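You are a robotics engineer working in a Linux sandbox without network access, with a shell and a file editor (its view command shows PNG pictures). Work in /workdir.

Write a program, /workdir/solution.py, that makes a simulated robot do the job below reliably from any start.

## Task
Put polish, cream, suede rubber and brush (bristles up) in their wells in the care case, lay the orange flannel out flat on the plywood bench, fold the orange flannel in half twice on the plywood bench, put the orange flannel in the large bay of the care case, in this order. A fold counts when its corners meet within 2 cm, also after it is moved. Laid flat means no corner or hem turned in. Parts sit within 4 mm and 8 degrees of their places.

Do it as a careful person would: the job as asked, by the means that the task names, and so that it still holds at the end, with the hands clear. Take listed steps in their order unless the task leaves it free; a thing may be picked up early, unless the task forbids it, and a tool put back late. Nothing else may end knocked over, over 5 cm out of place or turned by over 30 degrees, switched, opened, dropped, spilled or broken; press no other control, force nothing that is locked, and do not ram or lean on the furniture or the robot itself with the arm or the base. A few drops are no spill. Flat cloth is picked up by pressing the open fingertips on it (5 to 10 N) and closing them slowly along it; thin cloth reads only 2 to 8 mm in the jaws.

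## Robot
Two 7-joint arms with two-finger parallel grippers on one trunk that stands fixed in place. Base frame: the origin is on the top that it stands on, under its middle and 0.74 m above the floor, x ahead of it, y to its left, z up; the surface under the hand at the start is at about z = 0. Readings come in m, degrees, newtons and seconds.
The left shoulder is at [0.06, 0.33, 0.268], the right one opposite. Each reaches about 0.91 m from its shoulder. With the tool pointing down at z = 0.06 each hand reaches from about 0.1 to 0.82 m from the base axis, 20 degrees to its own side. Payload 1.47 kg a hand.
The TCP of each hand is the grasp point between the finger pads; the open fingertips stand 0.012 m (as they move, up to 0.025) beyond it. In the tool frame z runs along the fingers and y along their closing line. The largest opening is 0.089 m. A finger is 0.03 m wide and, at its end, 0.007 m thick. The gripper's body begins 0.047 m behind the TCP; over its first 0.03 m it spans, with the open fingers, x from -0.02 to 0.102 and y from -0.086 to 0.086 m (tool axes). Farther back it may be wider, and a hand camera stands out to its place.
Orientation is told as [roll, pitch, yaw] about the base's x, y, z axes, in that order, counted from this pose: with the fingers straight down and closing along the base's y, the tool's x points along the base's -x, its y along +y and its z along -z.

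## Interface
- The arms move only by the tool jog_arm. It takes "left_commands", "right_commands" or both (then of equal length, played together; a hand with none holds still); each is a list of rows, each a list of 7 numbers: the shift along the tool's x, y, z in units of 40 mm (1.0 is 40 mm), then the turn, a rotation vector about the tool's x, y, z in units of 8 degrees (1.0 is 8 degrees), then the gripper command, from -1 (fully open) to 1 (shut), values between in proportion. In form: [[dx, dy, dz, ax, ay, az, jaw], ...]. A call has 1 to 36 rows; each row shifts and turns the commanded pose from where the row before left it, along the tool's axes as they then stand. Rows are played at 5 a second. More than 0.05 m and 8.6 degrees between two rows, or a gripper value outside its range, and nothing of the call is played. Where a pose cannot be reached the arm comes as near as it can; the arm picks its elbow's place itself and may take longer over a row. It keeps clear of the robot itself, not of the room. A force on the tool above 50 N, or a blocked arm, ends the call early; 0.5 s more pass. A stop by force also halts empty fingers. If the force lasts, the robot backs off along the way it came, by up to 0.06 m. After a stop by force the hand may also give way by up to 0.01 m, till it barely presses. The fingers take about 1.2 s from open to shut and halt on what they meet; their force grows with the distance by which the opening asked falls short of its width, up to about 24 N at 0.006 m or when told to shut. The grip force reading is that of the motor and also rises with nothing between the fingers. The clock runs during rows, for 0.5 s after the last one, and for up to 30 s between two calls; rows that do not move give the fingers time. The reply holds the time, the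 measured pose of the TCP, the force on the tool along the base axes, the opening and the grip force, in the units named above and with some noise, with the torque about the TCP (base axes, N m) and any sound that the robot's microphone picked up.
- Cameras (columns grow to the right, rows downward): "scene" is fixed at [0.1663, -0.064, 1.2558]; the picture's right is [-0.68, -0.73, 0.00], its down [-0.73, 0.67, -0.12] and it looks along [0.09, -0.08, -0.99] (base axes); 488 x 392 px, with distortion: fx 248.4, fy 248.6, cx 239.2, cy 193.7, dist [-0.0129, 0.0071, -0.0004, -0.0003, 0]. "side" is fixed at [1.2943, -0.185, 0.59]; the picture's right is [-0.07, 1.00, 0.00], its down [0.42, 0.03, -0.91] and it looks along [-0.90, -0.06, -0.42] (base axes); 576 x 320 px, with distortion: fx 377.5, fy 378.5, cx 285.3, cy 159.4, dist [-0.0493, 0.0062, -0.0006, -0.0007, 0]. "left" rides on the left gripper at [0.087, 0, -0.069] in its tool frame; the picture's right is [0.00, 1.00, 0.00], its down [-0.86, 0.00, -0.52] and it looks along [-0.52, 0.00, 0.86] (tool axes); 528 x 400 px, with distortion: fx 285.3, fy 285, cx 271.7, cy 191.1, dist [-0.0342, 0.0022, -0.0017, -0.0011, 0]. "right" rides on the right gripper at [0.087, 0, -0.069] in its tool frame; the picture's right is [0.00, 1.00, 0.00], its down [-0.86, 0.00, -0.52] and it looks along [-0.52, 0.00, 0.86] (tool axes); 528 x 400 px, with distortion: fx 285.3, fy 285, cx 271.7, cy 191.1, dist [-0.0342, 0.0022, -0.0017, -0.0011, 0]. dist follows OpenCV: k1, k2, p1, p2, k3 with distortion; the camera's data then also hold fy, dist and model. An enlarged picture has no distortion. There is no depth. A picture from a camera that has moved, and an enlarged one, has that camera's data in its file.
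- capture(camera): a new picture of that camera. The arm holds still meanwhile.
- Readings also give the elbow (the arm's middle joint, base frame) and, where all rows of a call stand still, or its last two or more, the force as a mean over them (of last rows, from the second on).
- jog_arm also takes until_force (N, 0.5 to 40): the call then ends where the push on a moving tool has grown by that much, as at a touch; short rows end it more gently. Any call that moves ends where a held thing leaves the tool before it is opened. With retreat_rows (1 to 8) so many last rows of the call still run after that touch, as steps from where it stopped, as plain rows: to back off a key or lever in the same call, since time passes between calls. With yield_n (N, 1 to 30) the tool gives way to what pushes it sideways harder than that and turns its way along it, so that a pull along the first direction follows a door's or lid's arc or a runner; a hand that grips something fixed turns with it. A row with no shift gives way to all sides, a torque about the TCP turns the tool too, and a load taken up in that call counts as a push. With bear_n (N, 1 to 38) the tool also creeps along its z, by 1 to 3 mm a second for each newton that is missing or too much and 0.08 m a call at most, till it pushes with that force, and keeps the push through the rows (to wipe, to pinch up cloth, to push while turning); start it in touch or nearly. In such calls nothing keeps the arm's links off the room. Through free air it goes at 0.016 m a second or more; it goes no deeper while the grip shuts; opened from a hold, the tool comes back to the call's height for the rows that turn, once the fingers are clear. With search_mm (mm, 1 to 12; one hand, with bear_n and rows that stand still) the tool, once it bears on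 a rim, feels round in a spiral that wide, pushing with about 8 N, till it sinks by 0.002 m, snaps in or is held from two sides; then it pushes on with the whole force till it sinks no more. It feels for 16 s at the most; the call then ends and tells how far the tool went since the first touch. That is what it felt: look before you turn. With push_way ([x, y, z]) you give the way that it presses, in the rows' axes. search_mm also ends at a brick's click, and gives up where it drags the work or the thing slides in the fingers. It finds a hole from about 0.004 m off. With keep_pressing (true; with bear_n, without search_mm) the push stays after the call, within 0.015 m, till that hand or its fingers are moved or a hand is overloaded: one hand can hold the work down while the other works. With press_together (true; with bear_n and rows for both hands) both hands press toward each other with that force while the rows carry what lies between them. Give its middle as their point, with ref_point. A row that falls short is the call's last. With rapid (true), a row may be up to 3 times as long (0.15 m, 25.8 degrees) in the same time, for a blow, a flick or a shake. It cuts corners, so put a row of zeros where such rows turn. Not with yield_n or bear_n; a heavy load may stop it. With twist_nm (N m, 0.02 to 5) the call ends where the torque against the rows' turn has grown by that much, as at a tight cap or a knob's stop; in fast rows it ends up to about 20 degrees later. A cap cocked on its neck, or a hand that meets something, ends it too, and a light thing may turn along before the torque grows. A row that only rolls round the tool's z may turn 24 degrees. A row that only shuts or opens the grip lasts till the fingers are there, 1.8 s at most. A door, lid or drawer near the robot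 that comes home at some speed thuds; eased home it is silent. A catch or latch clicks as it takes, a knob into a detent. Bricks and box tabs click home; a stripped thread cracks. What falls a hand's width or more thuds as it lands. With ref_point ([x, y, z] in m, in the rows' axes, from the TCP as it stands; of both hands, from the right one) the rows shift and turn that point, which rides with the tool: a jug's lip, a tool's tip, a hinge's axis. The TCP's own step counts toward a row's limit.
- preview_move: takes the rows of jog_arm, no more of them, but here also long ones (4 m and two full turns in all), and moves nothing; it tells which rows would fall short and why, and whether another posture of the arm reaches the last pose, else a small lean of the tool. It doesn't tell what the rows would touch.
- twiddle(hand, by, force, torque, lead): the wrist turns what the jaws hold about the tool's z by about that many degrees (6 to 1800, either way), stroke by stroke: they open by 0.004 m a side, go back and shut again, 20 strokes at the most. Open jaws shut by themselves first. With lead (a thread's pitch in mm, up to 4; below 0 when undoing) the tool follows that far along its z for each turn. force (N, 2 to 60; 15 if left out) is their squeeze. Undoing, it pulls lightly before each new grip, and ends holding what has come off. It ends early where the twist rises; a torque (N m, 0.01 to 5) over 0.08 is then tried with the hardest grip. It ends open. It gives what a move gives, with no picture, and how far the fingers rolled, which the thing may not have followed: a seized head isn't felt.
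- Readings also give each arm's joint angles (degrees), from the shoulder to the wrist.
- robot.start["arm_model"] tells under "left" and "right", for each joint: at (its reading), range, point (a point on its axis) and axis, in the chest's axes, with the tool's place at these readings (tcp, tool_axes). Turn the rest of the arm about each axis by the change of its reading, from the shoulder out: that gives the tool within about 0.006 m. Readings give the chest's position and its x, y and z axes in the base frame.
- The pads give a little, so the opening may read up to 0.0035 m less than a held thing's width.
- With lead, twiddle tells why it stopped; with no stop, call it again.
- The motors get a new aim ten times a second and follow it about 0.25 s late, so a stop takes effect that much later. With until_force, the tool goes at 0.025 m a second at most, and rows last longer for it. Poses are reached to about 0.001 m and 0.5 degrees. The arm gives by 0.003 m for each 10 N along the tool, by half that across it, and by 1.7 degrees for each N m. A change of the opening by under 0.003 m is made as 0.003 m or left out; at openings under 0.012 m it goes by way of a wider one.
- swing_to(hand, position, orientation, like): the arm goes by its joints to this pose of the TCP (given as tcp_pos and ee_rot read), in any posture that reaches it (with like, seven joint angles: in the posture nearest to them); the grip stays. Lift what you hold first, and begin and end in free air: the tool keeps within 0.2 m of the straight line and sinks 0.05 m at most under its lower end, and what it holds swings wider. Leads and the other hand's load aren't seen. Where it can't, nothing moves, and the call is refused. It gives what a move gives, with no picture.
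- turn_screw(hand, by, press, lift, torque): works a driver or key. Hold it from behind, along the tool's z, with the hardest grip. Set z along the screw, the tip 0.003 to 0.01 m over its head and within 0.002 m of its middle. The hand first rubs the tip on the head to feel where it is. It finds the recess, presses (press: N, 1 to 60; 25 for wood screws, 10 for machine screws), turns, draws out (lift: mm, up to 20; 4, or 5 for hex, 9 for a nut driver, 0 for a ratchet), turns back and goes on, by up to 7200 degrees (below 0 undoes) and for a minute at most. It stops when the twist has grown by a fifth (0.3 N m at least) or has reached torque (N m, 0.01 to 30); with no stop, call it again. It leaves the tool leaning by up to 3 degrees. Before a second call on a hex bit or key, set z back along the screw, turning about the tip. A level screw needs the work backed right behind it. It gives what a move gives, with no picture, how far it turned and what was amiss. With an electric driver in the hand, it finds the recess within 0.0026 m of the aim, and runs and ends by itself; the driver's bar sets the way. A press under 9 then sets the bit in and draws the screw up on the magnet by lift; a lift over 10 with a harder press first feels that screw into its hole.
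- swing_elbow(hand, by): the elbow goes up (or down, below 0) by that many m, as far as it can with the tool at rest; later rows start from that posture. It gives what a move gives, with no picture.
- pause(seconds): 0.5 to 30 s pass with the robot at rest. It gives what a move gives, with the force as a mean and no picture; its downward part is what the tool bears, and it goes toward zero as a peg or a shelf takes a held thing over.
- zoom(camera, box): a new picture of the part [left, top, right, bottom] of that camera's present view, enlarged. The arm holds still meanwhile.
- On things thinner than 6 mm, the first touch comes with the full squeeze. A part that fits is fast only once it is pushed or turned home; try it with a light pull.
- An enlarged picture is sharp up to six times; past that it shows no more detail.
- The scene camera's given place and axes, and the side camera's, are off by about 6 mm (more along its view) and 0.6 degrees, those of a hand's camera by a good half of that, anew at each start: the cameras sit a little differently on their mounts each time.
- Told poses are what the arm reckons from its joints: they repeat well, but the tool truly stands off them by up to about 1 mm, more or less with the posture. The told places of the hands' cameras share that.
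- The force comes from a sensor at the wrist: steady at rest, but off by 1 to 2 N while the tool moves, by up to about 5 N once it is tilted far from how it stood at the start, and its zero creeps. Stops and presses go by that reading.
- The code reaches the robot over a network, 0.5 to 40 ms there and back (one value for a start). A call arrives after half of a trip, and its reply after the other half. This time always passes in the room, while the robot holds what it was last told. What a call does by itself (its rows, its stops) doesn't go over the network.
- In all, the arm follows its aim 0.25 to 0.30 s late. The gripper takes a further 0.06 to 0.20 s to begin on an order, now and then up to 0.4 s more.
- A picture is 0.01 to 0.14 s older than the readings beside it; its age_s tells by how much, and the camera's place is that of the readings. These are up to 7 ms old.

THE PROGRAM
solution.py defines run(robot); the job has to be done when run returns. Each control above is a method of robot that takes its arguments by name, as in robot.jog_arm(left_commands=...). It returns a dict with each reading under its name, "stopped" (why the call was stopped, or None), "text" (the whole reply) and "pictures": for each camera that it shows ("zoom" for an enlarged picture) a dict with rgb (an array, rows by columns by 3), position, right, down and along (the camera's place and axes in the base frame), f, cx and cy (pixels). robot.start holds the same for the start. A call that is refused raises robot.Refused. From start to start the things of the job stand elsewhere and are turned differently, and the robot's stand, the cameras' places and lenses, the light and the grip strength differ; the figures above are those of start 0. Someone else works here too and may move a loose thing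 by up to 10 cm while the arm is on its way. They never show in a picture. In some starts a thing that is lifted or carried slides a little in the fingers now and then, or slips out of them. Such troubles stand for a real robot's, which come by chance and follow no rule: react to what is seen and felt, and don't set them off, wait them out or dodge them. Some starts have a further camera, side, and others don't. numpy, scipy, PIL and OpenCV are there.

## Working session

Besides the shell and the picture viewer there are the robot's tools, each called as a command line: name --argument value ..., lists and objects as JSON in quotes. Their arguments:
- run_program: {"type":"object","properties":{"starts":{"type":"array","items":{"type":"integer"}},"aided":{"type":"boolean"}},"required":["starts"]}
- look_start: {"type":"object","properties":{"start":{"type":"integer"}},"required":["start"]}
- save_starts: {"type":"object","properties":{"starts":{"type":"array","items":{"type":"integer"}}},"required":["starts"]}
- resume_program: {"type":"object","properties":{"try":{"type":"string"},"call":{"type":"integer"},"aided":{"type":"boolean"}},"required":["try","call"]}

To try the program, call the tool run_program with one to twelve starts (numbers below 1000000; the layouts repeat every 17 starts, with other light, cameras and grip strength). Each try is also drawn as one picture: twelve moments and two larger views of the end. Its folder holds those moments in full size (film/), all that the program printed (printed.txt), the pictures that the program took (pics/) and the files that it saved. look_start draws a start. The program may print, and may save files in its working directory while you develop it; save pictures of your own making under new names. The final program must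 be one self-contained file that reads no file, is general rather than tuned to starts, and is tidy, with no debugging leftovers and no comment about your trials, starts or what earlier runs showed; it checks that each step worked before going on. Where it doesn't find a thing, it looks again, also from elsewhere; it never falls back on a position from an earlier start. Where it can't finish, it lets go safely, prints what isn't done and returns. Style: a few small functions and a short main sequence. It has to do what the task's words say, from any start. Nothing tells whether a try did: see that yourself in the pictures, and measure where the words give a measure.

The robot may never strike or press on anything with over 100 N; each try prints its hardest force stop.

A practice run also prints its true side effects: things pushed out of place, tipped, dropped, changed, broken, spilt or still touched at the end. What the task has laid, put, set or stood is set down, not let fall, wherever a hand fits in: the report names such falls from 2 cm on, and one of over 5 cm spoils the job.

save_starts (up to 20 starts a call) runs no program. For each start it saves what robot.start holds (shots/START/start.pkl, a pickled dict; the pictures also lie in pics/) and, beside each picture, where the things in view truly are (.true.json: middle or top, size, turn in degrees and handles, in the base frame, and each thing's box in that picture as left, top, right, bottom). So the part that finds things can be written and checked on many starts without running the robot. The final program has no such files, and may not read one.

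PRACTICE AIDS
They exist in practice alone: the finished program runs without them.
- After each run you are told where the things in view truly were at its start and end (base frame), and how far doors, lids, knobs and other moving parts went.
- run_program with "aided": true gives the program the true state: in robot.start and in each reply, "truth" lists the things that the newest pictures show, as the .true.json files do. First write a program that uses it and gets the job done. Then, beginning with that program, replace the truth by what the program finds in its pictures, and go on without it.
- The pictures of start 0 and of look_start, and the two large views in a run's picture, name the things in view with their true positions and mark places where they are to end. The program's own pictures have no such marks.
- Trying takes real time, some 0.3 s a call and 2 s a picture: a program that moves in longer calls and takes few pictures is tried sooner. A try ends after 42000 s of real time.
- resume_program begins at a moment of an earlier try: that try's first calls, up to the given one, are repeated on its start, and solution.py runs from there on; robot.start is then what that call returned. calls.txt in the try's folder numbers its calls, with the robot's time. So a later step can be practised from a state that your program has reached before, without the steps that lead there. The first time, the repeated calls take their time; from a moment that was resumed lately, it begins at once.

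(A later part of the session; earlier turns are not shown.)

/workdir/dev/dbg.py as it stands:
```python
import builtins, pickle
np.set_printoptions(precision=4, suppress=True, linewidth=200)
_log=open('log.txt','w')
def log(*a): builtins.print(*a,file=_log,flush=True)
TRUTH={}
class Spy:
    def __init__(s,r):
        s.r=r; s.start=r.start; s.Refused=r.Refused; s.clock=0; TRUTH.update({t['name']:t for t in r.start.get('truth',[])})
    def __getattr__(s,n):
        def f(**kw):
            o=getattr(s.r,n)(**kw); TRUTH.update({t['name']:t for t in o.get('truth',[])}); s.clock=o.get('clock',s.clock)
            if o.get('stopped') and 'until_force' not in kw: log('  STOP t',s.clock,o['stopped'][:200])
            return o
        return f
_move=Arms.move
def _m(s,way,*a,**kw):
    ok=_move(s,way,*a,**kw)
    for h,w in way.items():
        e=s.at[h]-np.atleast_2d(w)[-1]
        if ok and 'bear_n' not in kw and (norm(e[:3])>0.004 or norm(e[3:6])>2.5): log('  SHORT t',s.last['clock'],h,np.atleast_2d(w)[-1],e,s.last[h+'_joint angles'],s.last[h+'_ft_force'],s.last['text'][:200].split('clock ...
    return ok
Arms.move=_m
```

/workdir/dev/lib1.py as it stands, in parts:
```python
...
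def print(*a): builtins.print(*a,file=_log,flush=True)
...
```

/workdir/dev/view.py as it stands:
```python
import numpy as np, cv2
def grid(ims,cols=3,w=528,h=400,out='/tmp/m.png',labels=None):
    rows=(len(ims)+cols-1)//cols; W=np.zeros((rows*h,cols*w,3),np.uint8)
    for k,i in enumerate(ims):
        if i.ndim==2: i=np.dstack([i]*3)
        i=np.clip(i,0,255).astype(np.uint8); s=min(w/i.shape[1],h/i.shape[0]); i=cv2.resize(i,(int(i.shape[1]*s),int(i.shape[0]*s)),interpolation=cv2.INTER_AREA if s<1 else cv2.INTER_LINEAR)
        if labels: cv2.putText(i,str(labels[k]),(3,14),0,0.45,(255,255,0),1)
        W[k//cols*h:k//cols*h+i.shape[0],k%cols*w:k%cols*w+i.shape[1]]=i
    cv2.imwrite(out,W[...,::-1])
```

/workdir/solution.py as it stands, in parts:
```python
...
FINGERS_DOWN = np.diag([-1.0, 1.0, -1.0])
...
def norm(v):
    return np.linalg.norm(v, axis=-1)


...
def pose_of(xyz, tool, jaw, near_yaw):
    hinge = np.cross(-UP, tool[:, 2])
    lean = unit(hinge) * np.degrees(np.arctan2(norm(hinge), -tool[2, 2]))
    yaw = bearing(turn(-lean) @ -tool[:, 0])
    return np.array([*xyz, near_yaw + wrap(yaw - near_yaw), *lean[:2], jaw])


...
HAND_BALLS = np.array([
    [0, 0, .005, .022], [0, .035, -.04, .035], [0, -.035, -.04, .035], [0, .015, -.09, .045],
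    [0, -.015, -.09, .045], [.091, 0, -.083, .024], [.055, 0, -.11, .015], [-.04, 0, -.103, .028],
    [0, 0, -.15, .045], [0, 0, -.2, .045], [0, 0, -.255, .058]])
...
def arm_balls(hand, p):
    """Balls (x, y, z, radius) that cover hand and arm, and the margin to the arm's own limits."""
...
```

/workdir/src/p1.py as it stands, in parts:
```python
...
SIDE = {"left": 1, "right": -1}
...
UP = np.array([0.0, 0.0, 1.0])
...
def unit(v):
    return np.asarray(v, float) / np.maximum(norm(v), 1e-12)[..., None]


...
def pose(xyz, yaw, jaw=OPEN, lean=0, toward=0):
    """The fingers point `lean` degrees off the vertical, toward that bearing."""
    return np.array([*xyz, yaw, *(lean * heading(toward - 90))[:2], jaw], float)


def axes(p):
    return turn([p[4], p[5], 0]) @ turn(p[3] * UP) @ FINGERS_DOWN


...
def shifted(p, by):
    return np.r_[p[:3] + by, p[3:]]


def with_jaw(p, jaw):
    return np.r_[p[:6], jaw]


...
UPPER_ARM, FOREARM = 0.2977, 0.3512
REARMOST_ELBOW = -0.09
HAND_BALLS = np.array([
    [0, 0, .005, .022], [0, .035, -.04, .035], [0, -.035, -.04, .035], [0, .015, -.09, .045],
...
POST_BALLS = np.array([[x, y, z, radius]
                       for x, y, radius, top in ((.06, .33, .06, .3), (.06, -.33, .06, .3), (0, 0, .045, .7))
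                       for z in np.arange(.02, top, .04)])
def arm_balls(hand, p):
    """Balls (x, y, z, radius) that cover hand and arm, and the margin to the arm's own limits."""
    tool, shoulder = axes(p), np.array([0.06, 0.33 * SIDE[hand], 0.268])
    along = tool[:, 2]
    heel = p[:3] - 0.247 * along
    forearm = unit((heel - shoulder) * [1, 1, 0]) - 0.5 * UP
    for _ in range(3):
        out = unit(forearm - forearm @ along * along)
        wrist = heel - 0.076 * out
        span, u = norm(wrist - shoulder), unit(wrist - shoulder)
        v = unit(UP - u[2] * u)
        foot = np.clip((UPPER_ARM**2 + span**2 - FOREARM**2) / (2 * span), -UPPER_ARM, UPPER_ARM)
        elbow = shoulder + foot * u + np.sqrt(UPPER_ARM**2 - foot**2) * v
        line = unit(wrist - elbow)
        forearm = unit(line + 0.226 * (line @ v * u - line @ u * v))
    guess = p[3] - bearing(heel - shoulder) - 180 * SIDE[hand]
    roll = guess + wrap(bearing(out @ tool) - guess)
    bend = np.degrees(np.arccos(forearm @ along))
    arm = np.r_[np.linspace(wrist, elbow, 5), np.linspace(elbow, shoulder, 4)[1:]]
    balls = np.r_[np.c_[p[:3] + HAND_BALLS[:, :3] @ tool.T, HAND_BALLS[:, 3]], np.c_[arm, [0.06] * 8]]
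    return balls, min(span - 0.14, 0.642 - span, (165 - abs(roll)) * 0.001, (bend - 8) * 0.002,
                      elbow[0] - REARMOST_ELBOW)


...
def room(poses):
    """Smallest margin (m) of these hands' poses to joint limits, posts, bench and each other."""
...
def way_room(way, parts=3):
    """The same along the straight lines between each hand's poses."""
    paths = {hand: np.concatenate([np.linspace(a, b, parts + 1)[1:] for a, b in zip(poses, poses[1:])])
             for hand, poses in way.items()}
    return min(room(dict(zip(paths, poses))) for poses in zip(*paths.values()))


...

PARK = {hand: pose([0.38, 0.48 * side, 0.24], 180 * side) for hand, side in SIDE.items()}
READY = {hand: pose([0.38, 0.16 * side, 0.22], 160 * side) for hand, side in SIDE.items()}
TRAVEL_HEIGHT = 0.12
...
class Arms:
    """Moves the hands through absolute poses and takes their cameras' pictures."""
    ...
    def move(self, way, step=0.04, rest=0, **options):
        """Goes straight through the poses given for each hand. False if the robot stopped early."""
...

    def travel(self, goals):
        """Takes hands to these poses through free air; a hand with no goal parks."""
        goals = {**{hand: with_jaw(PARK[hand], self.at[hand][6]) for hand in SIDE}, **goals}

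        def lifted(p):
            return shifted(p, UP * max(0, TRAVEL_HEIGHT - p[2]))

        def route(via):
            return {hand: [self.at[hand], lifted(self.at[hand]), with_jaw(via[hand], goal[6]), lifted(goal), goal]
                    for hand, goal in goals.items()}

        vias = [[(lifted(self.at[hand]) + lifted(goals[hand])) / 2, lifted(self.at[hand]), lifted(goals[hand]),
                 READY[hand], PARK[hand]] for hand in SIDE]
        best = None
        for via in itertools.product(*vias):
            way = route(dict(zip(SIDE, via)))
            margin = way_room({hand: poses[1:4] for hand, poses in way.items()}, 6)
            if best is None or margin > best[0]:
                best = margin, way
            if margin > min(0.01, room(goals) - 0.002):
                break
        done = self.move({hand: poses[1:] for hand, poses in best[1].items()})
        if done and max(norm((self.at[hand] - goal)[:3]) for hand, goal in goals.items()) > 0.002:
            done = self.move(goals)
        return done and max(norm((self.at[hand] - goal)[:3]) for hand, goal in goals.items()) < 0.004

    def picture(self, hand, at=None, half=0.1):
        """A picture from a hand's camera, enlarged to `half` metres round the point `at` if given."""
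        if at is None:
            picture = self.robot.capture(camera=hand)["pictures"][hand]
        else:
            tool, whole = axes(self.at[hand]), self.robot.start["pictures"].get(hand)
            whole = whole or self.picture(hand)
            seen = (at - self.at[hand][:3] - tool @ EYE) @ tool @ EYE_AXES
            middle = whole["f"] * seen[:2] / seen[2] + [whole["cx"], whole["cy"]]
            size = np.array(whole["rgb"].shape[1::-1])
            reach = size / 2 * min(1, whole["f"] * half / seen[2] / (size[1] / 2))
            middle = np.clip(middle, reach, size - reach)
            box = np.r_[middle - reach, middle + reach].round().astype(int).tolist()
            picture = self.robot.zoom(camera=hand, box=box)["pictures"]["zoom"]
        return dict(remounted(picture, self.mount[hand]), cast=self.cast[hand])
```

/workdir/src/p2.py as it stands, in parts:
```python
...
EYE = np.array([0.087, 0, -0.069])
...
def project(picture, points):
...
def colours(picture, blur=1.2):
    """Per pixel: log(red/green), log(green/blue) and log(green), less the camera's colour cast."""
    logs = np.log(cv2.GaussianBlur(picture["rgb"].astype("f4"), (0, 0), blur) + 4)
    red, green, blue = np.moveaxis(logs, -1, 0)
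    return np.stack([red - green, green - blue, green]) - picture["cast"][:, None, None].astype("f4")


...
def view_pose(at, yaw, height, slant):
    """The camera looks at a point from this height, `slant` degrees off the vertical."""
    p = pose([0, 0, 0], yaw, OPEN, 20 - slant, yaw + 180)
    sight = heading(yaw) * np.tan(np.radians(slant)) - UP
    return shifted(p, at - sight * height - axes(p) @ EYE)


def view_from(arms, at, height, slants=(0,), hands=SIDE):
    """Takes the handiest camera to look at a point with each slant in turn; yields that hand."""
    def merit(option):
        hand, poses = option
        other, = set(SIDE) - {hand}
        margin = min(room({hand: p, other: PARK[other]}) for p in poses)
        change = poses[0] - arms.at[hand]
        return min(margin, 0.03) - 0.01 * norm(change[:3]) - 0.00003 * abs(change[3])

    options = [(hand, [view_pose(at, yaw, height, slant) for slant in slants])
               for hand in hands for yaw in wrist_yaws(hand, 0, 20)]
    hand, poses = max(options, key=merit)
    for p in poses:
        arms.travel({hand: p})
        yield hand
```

View /workdir/runs/010_start15/film.png

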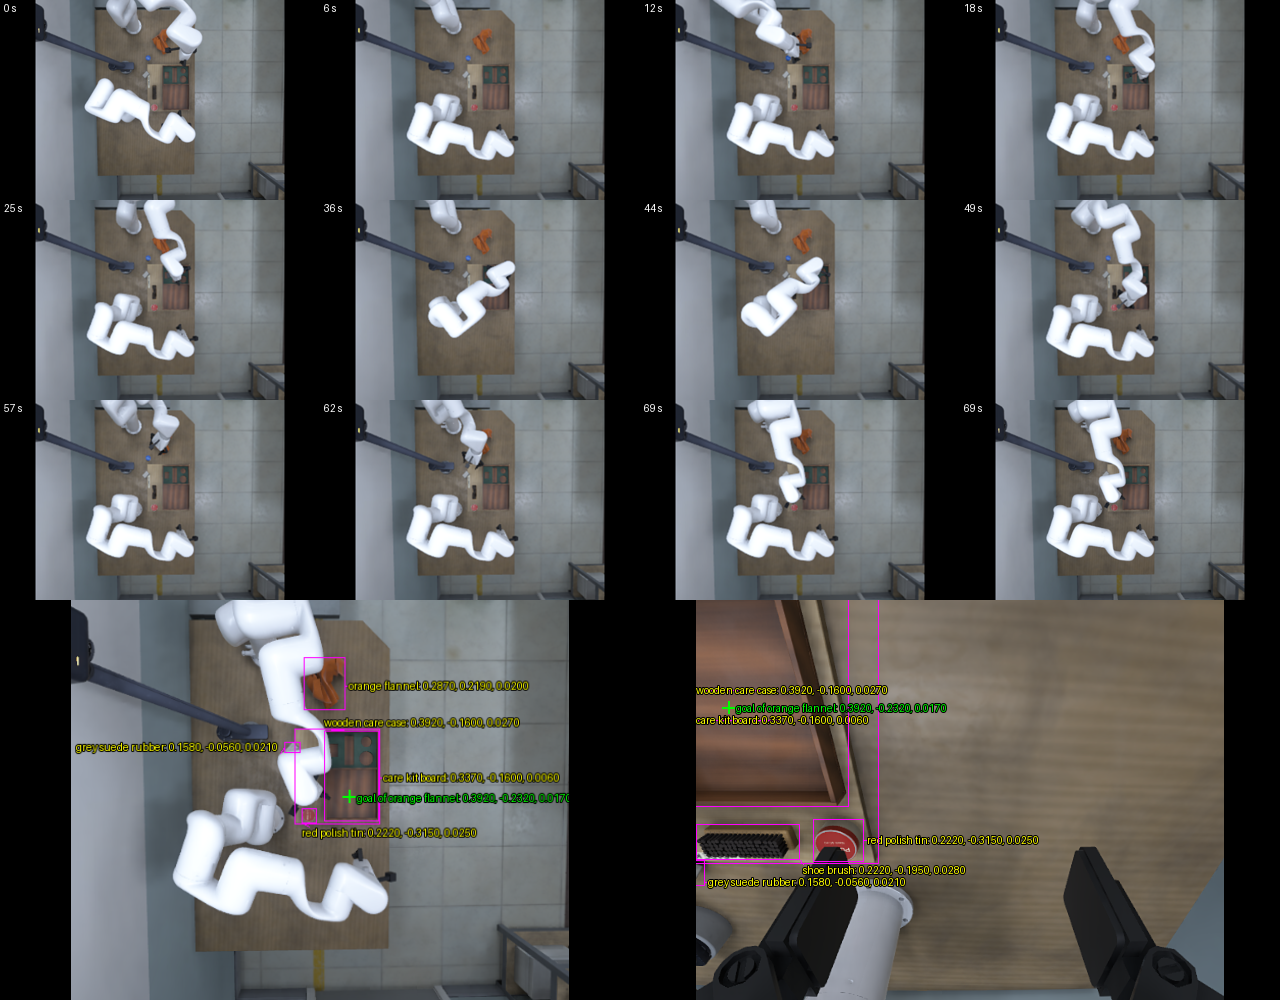

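```bash
cd /workdir; cat > dev/x2.py <<'E'
class Split(Spy):
    def jog_arm(s,**kw):
        n=len(next(iter(kw.values())))
        for i in range(0,n,5):
            o=s.r.jog_arm(**{k:v[i:i+5] for k,v in kw.items()}); REC.append({k:v for k,v in o.items() if k not in('truth','text','pictures')})
            if o['stopped']: break
        return o
REC=[]
def run(robot):
    arms=Arms(Split(robot)); T=dict(TRUTH)
    case=np.array(T['wooden care case']['centre']); well=case+[0,0.1,-0.005]
    arms.travel({})
    for hand in ('left','right'):
        for h in view_from(arms,np.array([0.3,0.1*SIDE[hand]-0.05,0]),0.42,hands=[hand]): pass
        for yaw,height,slant in ((60,0.2,20),(150,0.28,0),(240,0.2,15)):
            p=view_pose(well,yaw*SIDE[hand]-40*SIDE[hand],height,slant); ok=arms.travel({hand:p})
    for n in ('red polish tin','blue cream jar','grey suede rubber','shoe brush'):
        at=np.array(TRUTH[n]['centre'])
        for h in view_from(arms,at,0.2,(-10,25),hands=['right']): pass
    arms.travel({})
    for h in SIDE:
        log(arms.last[h+'_elbow'],arms.last[h+'_joint angles']); o=robot.swing_elbow(hand=h,by=0.1); log(o['text'][:200],o[h+'_elbow'],o[h+'_joint angles'])
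    pickle.dump(REC,open('rec.pkl','wb'))
E
cat src/p1.py src/p2.py dev/dbg.py dev/x2.py > solution.py
```

```text
(no output)
```

run_program --starts '[11,15]' --aided true

```text
start 11: the program ran to its end; ended at 121 s after 81 calls; force stops 0; side effects: none; picture: runs/011_start11/film.png
truly, at the start (base frame, m): red polish tin middle [0.222, -0.315, 0.025], turned 90.0 degrees; blue cream jar middle [0.13, -0.108, 0.021], turned -84.0 degrees; shoe brush middle [0.222, -0.195, 0.028], turned 90.0 degrees; grey suede rubber middle [0.125, -0.019, 0.012], turned 5.0 degrees; orange flannel middle [0.381, 0.199, 0.017], its own corners [[0.472, 0.214, 0.001], [0.364, 0.272, 0.002], [0.271, 0.184, 0.001], [0.473, 0.125, 0.003]], 32% lying open; plywood bench top [0.152, -0.21, 0.0], turned 90.0 degrees; large bay of the care case top [0.392, -0.232, 0.017], turned 90.0 degrees; wooden care case middle [0.392, -0.16, 0.027], turned 90.0 degrees; care kit board middle [0.337, -0.16, 0.006], turned 90.0 degrees
truly, at the end (base frame, m): red polish tin middle [0.222, -0.315, 0.025], turned 90.0 degrees; blue cream jar middle [0.13, -0.108, 0.021], turned -84.0 degrees; shoe brush middle [0.222, -0.195, 0.028], turned 90.0 degrees; grey suede rubber middle [0.125, -0.019, 0.012], turned 5.0 degrees; orange flannel middle [0.381, 0.199, 0.017], its own corners [[0.472, 0.214, 0.001], [0.364, 0.272, 0.002], [0.271, 0.184, 0.001], [0.473, 0.125, 0.003]], 32% lying open; plywood bench top [0.152, -0.21, 0.0], turned 90.0 degrees; large bay of the care case top [0.392, -0.232, 0.017], turned 90.0 degrees; care kit board middle [0.337, -0.16, 0.006], turned 90.0 degrees; wooden care case middle [0.392, -0.16, 0.027], turned 90.0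 degrees

start 15: the program ran to its end; ended at 129 s after 80 calls; force stops 0; side effects: none; picture: runs/011_start15/film.png
truly, at the start (base frame, m): red polish tin middle [0.222, -0.315, 0.025], turned 90.0 degrees; blue cream jar middle [0.176, 0.072, 0.021], turned 153.0 degrees; shoe brush middle [0.222, -0.195, 0.028], turned 90.0 degrees; grey suede rubber middle [0.158, -0.056, 0.021], turned -136.0 degrees; orange flannel middle [0.287, 0.219, 0.02], its own corners [[0.368, 0.234, 0.005], [0.283, 0.296, 0.002], [0.268, 0.214, 0.044], [0.347, 0.147, 0.004]], 22% lying open; plywood bench top [0.152, -0.21, 0.0], turned 90.0 degrees; large bay of the care case top [0.392, -0.232, 0.017], turned 90.0 degrees; wooden care case middle [0.392, -0.16, 0.027], turned 90.0 degrees; care kit board middle [0.337, -0.16, 0.006], turned 90.0 degrees
truly, at the end (base frame, m): red polish tin middle [0.222, -0.315, 0.025], turned 90.0 degrees; blue cream jar middle [0.176, 0.072, 0.021], turned 153.0 degrees; shoe brush middle [0.222, -0.195, 0.028], turned 90.0 degrees; grey suede rubber middle [0.158, -0.056, 0.021], turned -136.0 degrees; orange flannel middle [0.287, 0.219, 0.02], its own corners [[0.368, 0.234, 0.005], [0.283, 0.296, 0.002], [0.268, 0.214, 0.044], [0.347, 0.147, 0.004]], 22% lying open; plywood bench top [0.152, -0.21, 0.0], turned 90.0 degrees; large bay of the care case top [0.392, -0.232, 0.017], turned 90.0 degrees; care kit board middle [0.337, -0.16, 0.006], turned 90.0 degrees; wooden care case middle [0.392, -0.16, 0.027], turned 90.0 degrees
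```

```bash
cd /workdir; cat > /tmp/a.py <<'E'
import os; os.chdir('/tmp')
exec(open('/workdir/solution.py').read())
R=pickle.load(open('/workdir/runs/011_start15/rec.pkl','rb')); prev={}
for i,o in enumerate(R):
    for h in SIDE:
        tool=Rotation.from_euler("xyz",o[h+"_ee_rot"],degrees=True).as_matrix()@FINGERS_DOWN
        p=pose_of(o[h+'_tcp_pos'],tool,0,180*SIDE[h]); b,m=arm_balls(h,p)
        if h in prev and norm(prev[h]-p[:3])<0.06: continue
        prev[h]=p[:3]
        print(round(o['clock']),h[0],p[:3].round(2),round(p[3]),np.round(o[h+'_elbow'],2),b[len(HAND_BALLS)+4,:3].round(2),np.round(o[h+'_joint angles']).astype(int).tolist())
E
python3 /tmp/a.py; cut -c1-400 runs/011_start15/log.txt
```

```text
2 l [0.39 0.1  0.31] 28 [0.03 0.34 0.56] [0.04 0.35 0.56] [27, -15, 8, 119, 2, 76, -119]
2 r [ 0.37 -0.4   0.29] -332 [-0.02 -0.23  0.54] [-0.04 -0.31  0.55] [-44, -35, 24, 134, 14, 79, 126]
3 l [0.39 0.19 0.3 ] 62 [-0.01  0.35  0.56] [-0.    0.36  0.56] [18, -24, 4, 129, 2, 75, -96]
5 l [0.38 0.27 0.28] 97 [-0.04  0.34  0.55] [-0.04  0.35  0.55] [8, -29, 2, 136, 1, 74, -74]
6 l [0.38 0.36 0.26] 132 [-0.04  0.33  0.55] [-0.04  0.32  0.55] [-3, -30, -2, 139, -1, 71, -53]
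6 r [ 0.38 -0.45  0.26] -229 [-0.01 -0.29  0.55] [-0.02 -0.3   0.55] [-24, -26, 2, 137, 1, 69, 26]
8 l [0.38 0.45 0.25] 166 [-0.02  0.31  0.55] [-0.02  0.3   0.55] [-14, -26, -5, 139, -2, 67, -31]
11 l [0.38 0.34 0.23] 171 [-0.04  0.31  0.55] [-0.04  0.33  0.55] [-10, -30, 8, 144, 4, 66, -14]
13 l [0.38 0.16 0.22] 160 [-0.01  0.31  0.56] [0.01 0.35 0.56] [2, -22, 24, 138, 10, 62, -1]
15 l [0.27 0.07 0.31] 177 [-0.14  0.33  0.49] [-0.    0.45  0.53] [9, -50, 38, 139, 19, 71, 31]
20 l [0.31 0.01 0.25] 114 [-0.02  0.32  0.56] [0.04 0.36 0.56] [16, -23, 37, 133, 5, 58, -16]
23 l [ 0.38 -0.04  0.18] 42 [0.13 0.28 0.55] [0.11 0.27 0.55] [18, 7, 33, 119, -8, 54, -83]
38 l [0.37 0.05 0.17] 195 [0.05 0.3  0.56] [0.07 0.32 0.57] [4, -9, 38, 136, 3, 50, 56]
38 r [ 0.38 -0.34  0.23] -171 [-0.04 -0.32  0.55] [-0.04 -0.33  0.55] [-7, -30, 4, 144, 2, 66, -12]
40 l [0.37 0.21 0.19] 190 [-0.03  0.32  0.55] [-0.01  0.36  0.56] [2, -27, 19, 148, 8, 56, 25]
40 r [ 0.38 -0.16  0.22] -160 [-0.   -0.31  0.56] [ 0.02 -0.35  0.56] [3, -22, 22, 138, 9, 63, 0]
42 l [0.38 0.4  0.23] 183 [-0.03  0.32  0.55] [-0.03  0.31  0.55] [-8, -29, -4, 144, -2, 64, -8]
42 r [ 0.28 -0.15  0.3 ] -174 [-0.16 -0.34  0.47] [-0.07 -0.46  0.5 ] [9, -56, 25, 148, 15, 72, 18]
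47 l [0.38 0.46 0.24] 181 [-0.02  0.32  0.55] [-0.01  0.3   0.56] [-11, -25, -10, 139, -5, 65, -17]
47 r [ 0.32 -0.12  0.25] -114 [-0.06 -0.37  0.54] [-0.03 -0.41  0.54] [24, -36, 17, 146, 4, 60, -30]
51 r [ 0.39 -0.08  0.18] -42 [ 0.06 -0.32  0.57] [ 0.07 -0.32  0.57] [33, -9, 5, 136, -2, 51, -99]
66 r [ 0.29 -0.13  0.14] -200 [-0.07 -0.33  0.54] [-0.   -0.4   0.55] [16, -34, 34, 162, 9, 42, 59]
70 r [ 0.19 -0.25  0.13] -200 [ 0.27 -0.52  0.18] [-0.1  -0.57  0.32] [130, -116, -41, 181, -59, 136, 140]
76 r [ 0.3  -0.2   0.18] -177 [ 0.25 -0.56  0.24] [-0.08 -0.43  0.51] [123, -101, -52, 155, -69, 121, 94]
79 r [ 0.22 -0.32  0.16] -200 [-0.   -0.62  0.25] [-0.18 -0.34  0.44] [70, -100, -48, 166, -46, 110, 81]
81 r [ 0.33 -0.21  0.2 ] -173 [ 0.18 -0.59  0.35] [-0.04 -0.38  0.54] [105, -80, -57, 145, -54, 100, 70]
83 r [ 0.35 -0.12  0.2 ] -139 [ 0.25 -0.54  0.34] [ 0.01 -0.36  0.56] [123, -81, -63, 137, -60, 96, 44]
84 r [ 0.29 -0.06  0.16] -103 [ 0.28 -0.53  0.27] [ 0.02 -0.37  0.56] [128, -93, -68, 145, -67, 90, 18]
86 r [ 0.23 -0.01  0.13] -68 [ 0.29 -0.52  0.25] [ 0.04 -0.35  0.56] [131, -96, -81, 151, -76, 73, -11]
88 r [0.19 0.05 0.15] -60 [ 0.34 -0.37  0.35] [ 0.06 -0.32  0.57] [162, -77, -74, 136, -70, 86, -1]
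92 r [ 0.19 -0.06  0.13] -60 [ 0.28 -0.53  0.26] [ 0.   -0.42  0.55] [128, -95, -72, 159, -70, 83, -13]
93 r [ 0.2  -0.12  0.12] -60 [ 0.12 -0.62  0.24] [-0.06 -0.41  0.53] [93, -98, -81, 170, -64, 76, -38]
97 r [ 0.16 -0.06  0.16] -60 [ 0.28 -0.44  0.43] [ 0.03 -0.42  0.55] [142, -61, -60, 150, -51, 83, -4]
99 r [ 0.22 -0.09  0.18] -89 [ 0.25 -0.5   0.43] [ 0.01 -0.42  0.55] [128, -62, -57, 149, -50, 85, 11]
101 r [ 0.3  -0.12  0.2 ] -124 [ 0.2  -0.53  0.43] [-0.01 -0.39  0.55] [115, -61, -58, 144, -49, 85, 30]
103 r [ 0.38 -0.16  0.22] -160 [ 0.17 -0.53  0.46] [ 0.01 -0.35  0.56] [107, -55, -62, 135, -46, 83, 49]
104 r [ 0.34 -0.2   0.19] -124 [ 0.15 -0.6   0.36] [-0.03 -0.36  0.55] [99, -77, -62, 146, -52, 87, 14]
106 r [ 0.29 -0.23  0.15] -89 [ 0.09 -0.63  0.25] [-0.05 -0.34  0.54] [86, -98, -68, 155, -55, 94, -26]
112 r [ 0.34 -0.2   0.19] -125 [ 0.11 -0.58  0.43] [-0.03 -0.36  0.55] [90, -62, -60, 147, -42, 75, 4]
113 r [ 0.38 -0.16  0.22] -160 [ 0.12 -0.49  0.51] [ 0.02 -0.35  0.56] [95, -40, -56, 136, -34, 72, 38]
114 r [ 0.32 -0.17  0.2 ] -124 [ 0.12 -0.54  0.47] [-0.03 -0.39  0.55] [95, -53, -52, 147, -42, 78, 13]
116 r [ 0.27 -0.18  0.18] -89 [ 0.12 -0.57  0.42] [-0.07 -0.43  0.52] [96, -65, -48, 156, -45, 85, -12]
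121 r [ 0.32 -0.17  0.2 ] -125 [ 0.12 -0.54  0.47] [-0.03 -0.39  0.55] [95, -53, -52, 147, -42, 78, 13]
122 r [ 0.38 -0.16  0.22] -160 [ 0.12 -0.49  0.51] [ 0.02 -0.35  0.56] [95, -40, -56, 136, -34, 72, 38]
125 r [ 0.38 -0.34  0.23] -171 [ 0.02 -0.56  0.45] [-0.04 -0.33  0.55] [70, -58, -53, 140, -43, 85, 30]
127 r [ 0.38 -0.48  0.24] -180 [-0.03 -0.56  0.43] [-0.   -0.3   0.56] [59, -63, -58, 133, -49, 92, 20]
  SHORT t 72.1 right [   0.1505   -0.289     0.1217 -200.      -10.2606  -28.1908    0.0887] [0.0357 0.0412 0.0049 0.     1.4023 3.8527 0.    ] [129.8, -115.8, -40.4, 181.3, -58.0, 136.3, 139.9] [0.1, -0.1, -0.4] 
  SHORT t 74.4 right [   0.1505   -0.289     0.1217 -200.      -10.2606  -28.1908    0.0887] [0.0346 0.0403 0.0052 0.     1.4023 3.8527 0.    ] [130.0, -116.1, -40.0, 181.4, -57.6, 136.6, 140.2] [-0.1, 0.0, -0.2] 
[-0.0122, 0.3271, 0.557] [-11.4, -23.8, -12.2, 137.7, -5.3, 65.6, -20.1]
clock: 127.8
left_tcp_pos: [0.3797, 0.4796, 0.2396]
left_ee_rot: [0.0, 0.1, -179.8]
left_ft_force: [0.4, -0.2, 0.2]
left_wrist_torque: [0.04, 0.06, 0.0]
left_grip_width: 0.0887
left_gripper_force: 0.1 [-0.0122, 0.3271, 0.557] [-11.4, -23.8, -12.2, 137.7, -5.3, 65.6, -20.1]
[-0.0311, -0.565, 0.4271] [58.6, -62.7, -58.4, 132.8, -49.3, 92.1, 19.8]
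clock: 129.1
left_tcp_pos: [0.3797, 0.4796, 0.2396]
left_ee_rot: [0.0, 0.1, -179.8]
left_ft_force: [0.3, 0.0, 0.2]
left_wrist_torque: [0.01, 0.06, 0.0]
left_grip_width: 0.0887
left_gripper_force: 0.0
 [-0.0431, -0.4451, 0.5231] [33.3, -37.1, -48.4, 135.9, -28.4, 73.2, 0.4]
```

```bash
cd /workdir; python3 - <<'E'
import re
s=open('src/p1.py').read()
s=s.replace("REARMOST_ELBOW = -0.09\n","ELBOW_ROOM = 0.18  # behind the shoulders, up to the wall\n")
s=s.replace("(0, 0, .045, .7))","(0, 0, .055, .7))")
s=s.replace("""    return balls, min(span - 0.14, 0.642 - span, (165 - abs(roll)) * 0.001, (bend - 8) * 0.002,
                      elbow[0] - REARMOST_ELBOW)""","""    outward = unit((heel - shoulder) * [1, 1, 0])
    behind = (shoulder - elbow) @ outward + 0.07 * abs(outward[1])
    return balls, min(span - 0.14, 0.642 - span, (165 - abs(roll)) * 0.001, (bend - 8) * 0.002, ELBOW_ROOM - behind)""")
s=s.replace("pose([0.38, 0.48 * side, 0.24], 180 * side)","pose([0.42, 0.48 * side, 0.22], 180 * side)").replace("pose([0.38, 0.16 * side, 0.22], 160 * side)","pose([0.42, 0.16 * side, 0.18], 160 * side)")
a=s.index("    def travel("); b=s.index("    def picture(")
s=s[:a]+'''    def route(self, goals):
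        """A roomy way to the goals: up, across by way of one more pose, and down."""
        def lifted(p):
            return shifted(p, UP * max(0, TRAVEL_HEIGHT - p[2]))

        options = []
        for hand in SIDE:
            start, end = lifted(self.at[hand]), lifted(goals[hand])
            vias = [(start + end) / 2, start, end, READY[hand], PARK[hand]]
            options.append([[start, with_jaw(via, end[6]), end] for via in vias])
        enough, ways = min(0.02, room(goals) - 0.003, room(self.at) - 0.003), []
        for paths in itertools.product(*options):
            way = dict(zip(SIDE, paths))
            ways.append((way_room(way, 6), way))
            if ways[-1][0] > enough:
                break
        return {hand: path + [goals[hand]] for hand, path in max(ways, key=lambda w: w[0])[1].items()}

    def travel(self, goals):
        """Takes hands to these poses through free air; a hand with no goal parks."""
        goals = {**{hand: with_jaw(PARK[hand], self.at[hand][6]) for hand in SIDE}, **goals}
        for detour in (False, True):
            if detour:
                self.move({hand: with_jaw(READY[hand] if norm(self.at[hand][:3] - PARK[hand][:3]) > 0.05
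                                          else PARK[hand], goals[hand][6]) for hand in SIDE})
            if not self.move(self.route(goals)):
                return False
            for hand in SIDE:
                sag = arm_balls(hand, self.at[hand])[0][-4, 2] - self.last[hand + "_elbow"][2]
                if sag > 0.03:
                    self.last = self.robot.swing_elbow(hand=hand, by=sag)
            if all(norm((self.at[hand] - goals[hand])[:3]) < 0.008 for hand in SIDE):
                return True
        return False

'''+s[b:]
open('src/p1.py','w').write(s)
s=open('src/p2.py').read()
a=s.index("def view_from(")
s=s[:a]+'''def views(arms, at, height, half=None, hands=SIDE, slants=(-28, -15, 15, 28)):
    """Yields pictures of a point from one handy place after another, each well apart from the last."""
    options = [(hand, view_pose(at, yaw, height, slant))
               for hand in hands for yaw in wrist_yaws(hand, 0, 20) for slant in slants]
    options = [(min(0.04, room({**PARK, hand: p})), hand, p) for hand, p in options]
    options = [option for option in options if option[0] > 0]
    while options:
        _, hand, p = max(options, key=lambda o: o[0] - 0.02 * norm((o[2] - arms.at[o[1]])[:3])
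                         - 0.00005 * norm((o[2] - arms.at[o[1]])[3:6]))
        if arms.travel({hand: p}):
            yield arms.picture(hand, at if half else None, half)
        eye = p[:3] + axes(p) @ EYE
        options = [o for o in options if norm(o[2][:3] + axes(o[2]) @ EYE - eye) > 0.45 * height]


'''
open('src/p2.py','w').write(s)
E
cat > dev/off.py <<'E'
import os,sys,pickle,glob,json,time
sys.path.insert(0,'/workdir/dev')
from view import grid
for _f in sorted(glob.glob('/workdir/src/p*.py')): exec(open(_f).read())
np.set_printoptions(precision=3, suppress=True, linewidth=200)
def loadpic(f):
    j=json.load(open(f[:-4]+'.json')); p={k:(np.array(v) if isinstance(v,list) else v) for k,v in j.items()}; p['rgb']=cv2.imread(f)[...,::-1].copy(); p['cast']=np.zeros(3); return p
E
cat > /tmp/a.py <<'E'
exec(open('/workdir/dev/off.py').read())
ims=[]
for s in (0,2,6,13):
    D,T=pickle.load(open(f'runs/010_start{s}/survey.pkl','rb'))
    for i in ((8,10,13,15) if s!=13 else (9,14,15)) if s!=6 else (9,11,13):
        p=D[i][2]; c=colours(p); sl=np.s_[50:350,114:414]
        ims+=[p['rgb'][sl],(c[0][sl]+0.3)*250,(c[1][sl]+0.2)*350]
grid(ims,9,200,200)
for s in (0,1,2,4,6,7,8,11,12,13,15,16):
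    D,T=pickle.load(open(f'runs/010_start{s}/survey.pkl','rb')); case=np.array(T['wooden care case']['centre'])
    def col(p,x,r=6):
        u,v=project(p,np.array(x,float)).astype(int); return np.median(colours(p)[:,max(v-r,0):v+r,max(u-r,0):u+r].reshape(3,-1),1).round(2)
    print(s,*['green',col(D[2][2],case+[-.04,.14,0])[:2],col(D[1][2],case+[-.04,.14,0])[:2],'floor',col(D[2][2],case+[-.008,.1,-.01])[:2],'rub',col(D[12][2],np.array(D[12][3]['centre'])+[0,0,.012]),'tin',col(D[9][2],np.array(D[9][3]['centre'])+[.02,0,.012]),'board',col(D[9][2],np.array(D[9][3]['centre'])+[.042,0,-.012])])
E
python3 /tmp/a.py
```

```text
0 green [-0.27  0.07] [-0.26  0.07] floor [0.21 0.09] rub [-0.   -0.    5.41] tin [ 0.5  -0.01  4.76] board [ 0.28 -0.    4.97]
1 green [-0.25  0.11] [-0.25  0.11] floor [0.22 0.13] rub [-0.    0.02  5.14] tin [0.49 0.02 4.6 ] board [0.21 0.04 4.75]
2 green [-0.25  0.09] [-0.27  0.09] floor [0.24 0.12] rub [0.01 0.02 5.28] tin [1.01 0.06 4.06] board [0.12 0.18 4.65]
4 green [-0.23  0.07] [-0.26  0.08] floor [0.25 0.12] rub [0.01 0.01 5.48] tin [0.99 0.06 4.34] board [0.14 0.17 4.89]
6 green [-0.26  0.07] [-0.27  0.07] floor [0.21 0.1 ] rub [-0.    0.    5.28] tin [1.   0.05 3.91] board [0.12 0.17 4.44]
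7 green [-0.25  0.11] [-0.25  0.11] floor [0.22 0.15] rub [0.02 0.04 5.31] tin [0.38 0.01 4.85] board [0.14 0.2  4.63]
8 green [-0.26  0.08] [-0.25  0.08] floor [0.22 0.1 ] rub [ 0.   -0.    5.37] tin [1.01 0.06 4.19] board [0.15 0.16 4.77]
11 green [-0.28  0.02] [-0.3   0.02] floor [0.2  0.05] rub [-0.02 -0.04  5.17] tin [ 0.99 -0.01  3.93] board [0.1 0.1 4.5]
12 green [-0.25  0.08] [-0.28  0.08] floor [0.22 0.11] rub [-0.    0.01  5.17] tin [0.99 0.05 4.08] board [0.12 0.17 4.64]
13 green [-0.24  0.12] [-0.23  0.12] floor [0.24 0.15] rub [0.02 0.05 5.33] tin [0.97 0.1  4.18] board [0.14 0.23 4.68]
15 green [-0.33  0.  ] [-0.33  0.  ] floor [0.13 0.01] rub [-0.06 -0.06  5.36] tin [ 0.95 -0.02  3.99] board [0.05 0.09 4.58]
16 green [-0.21  0.06] [-0.21  0.06] floor [0.26 0.09] rub [ 0.04 -0.01  5.42] tin [0.25 0.   4.8 ] board [0.16 0.16 4.62]
```

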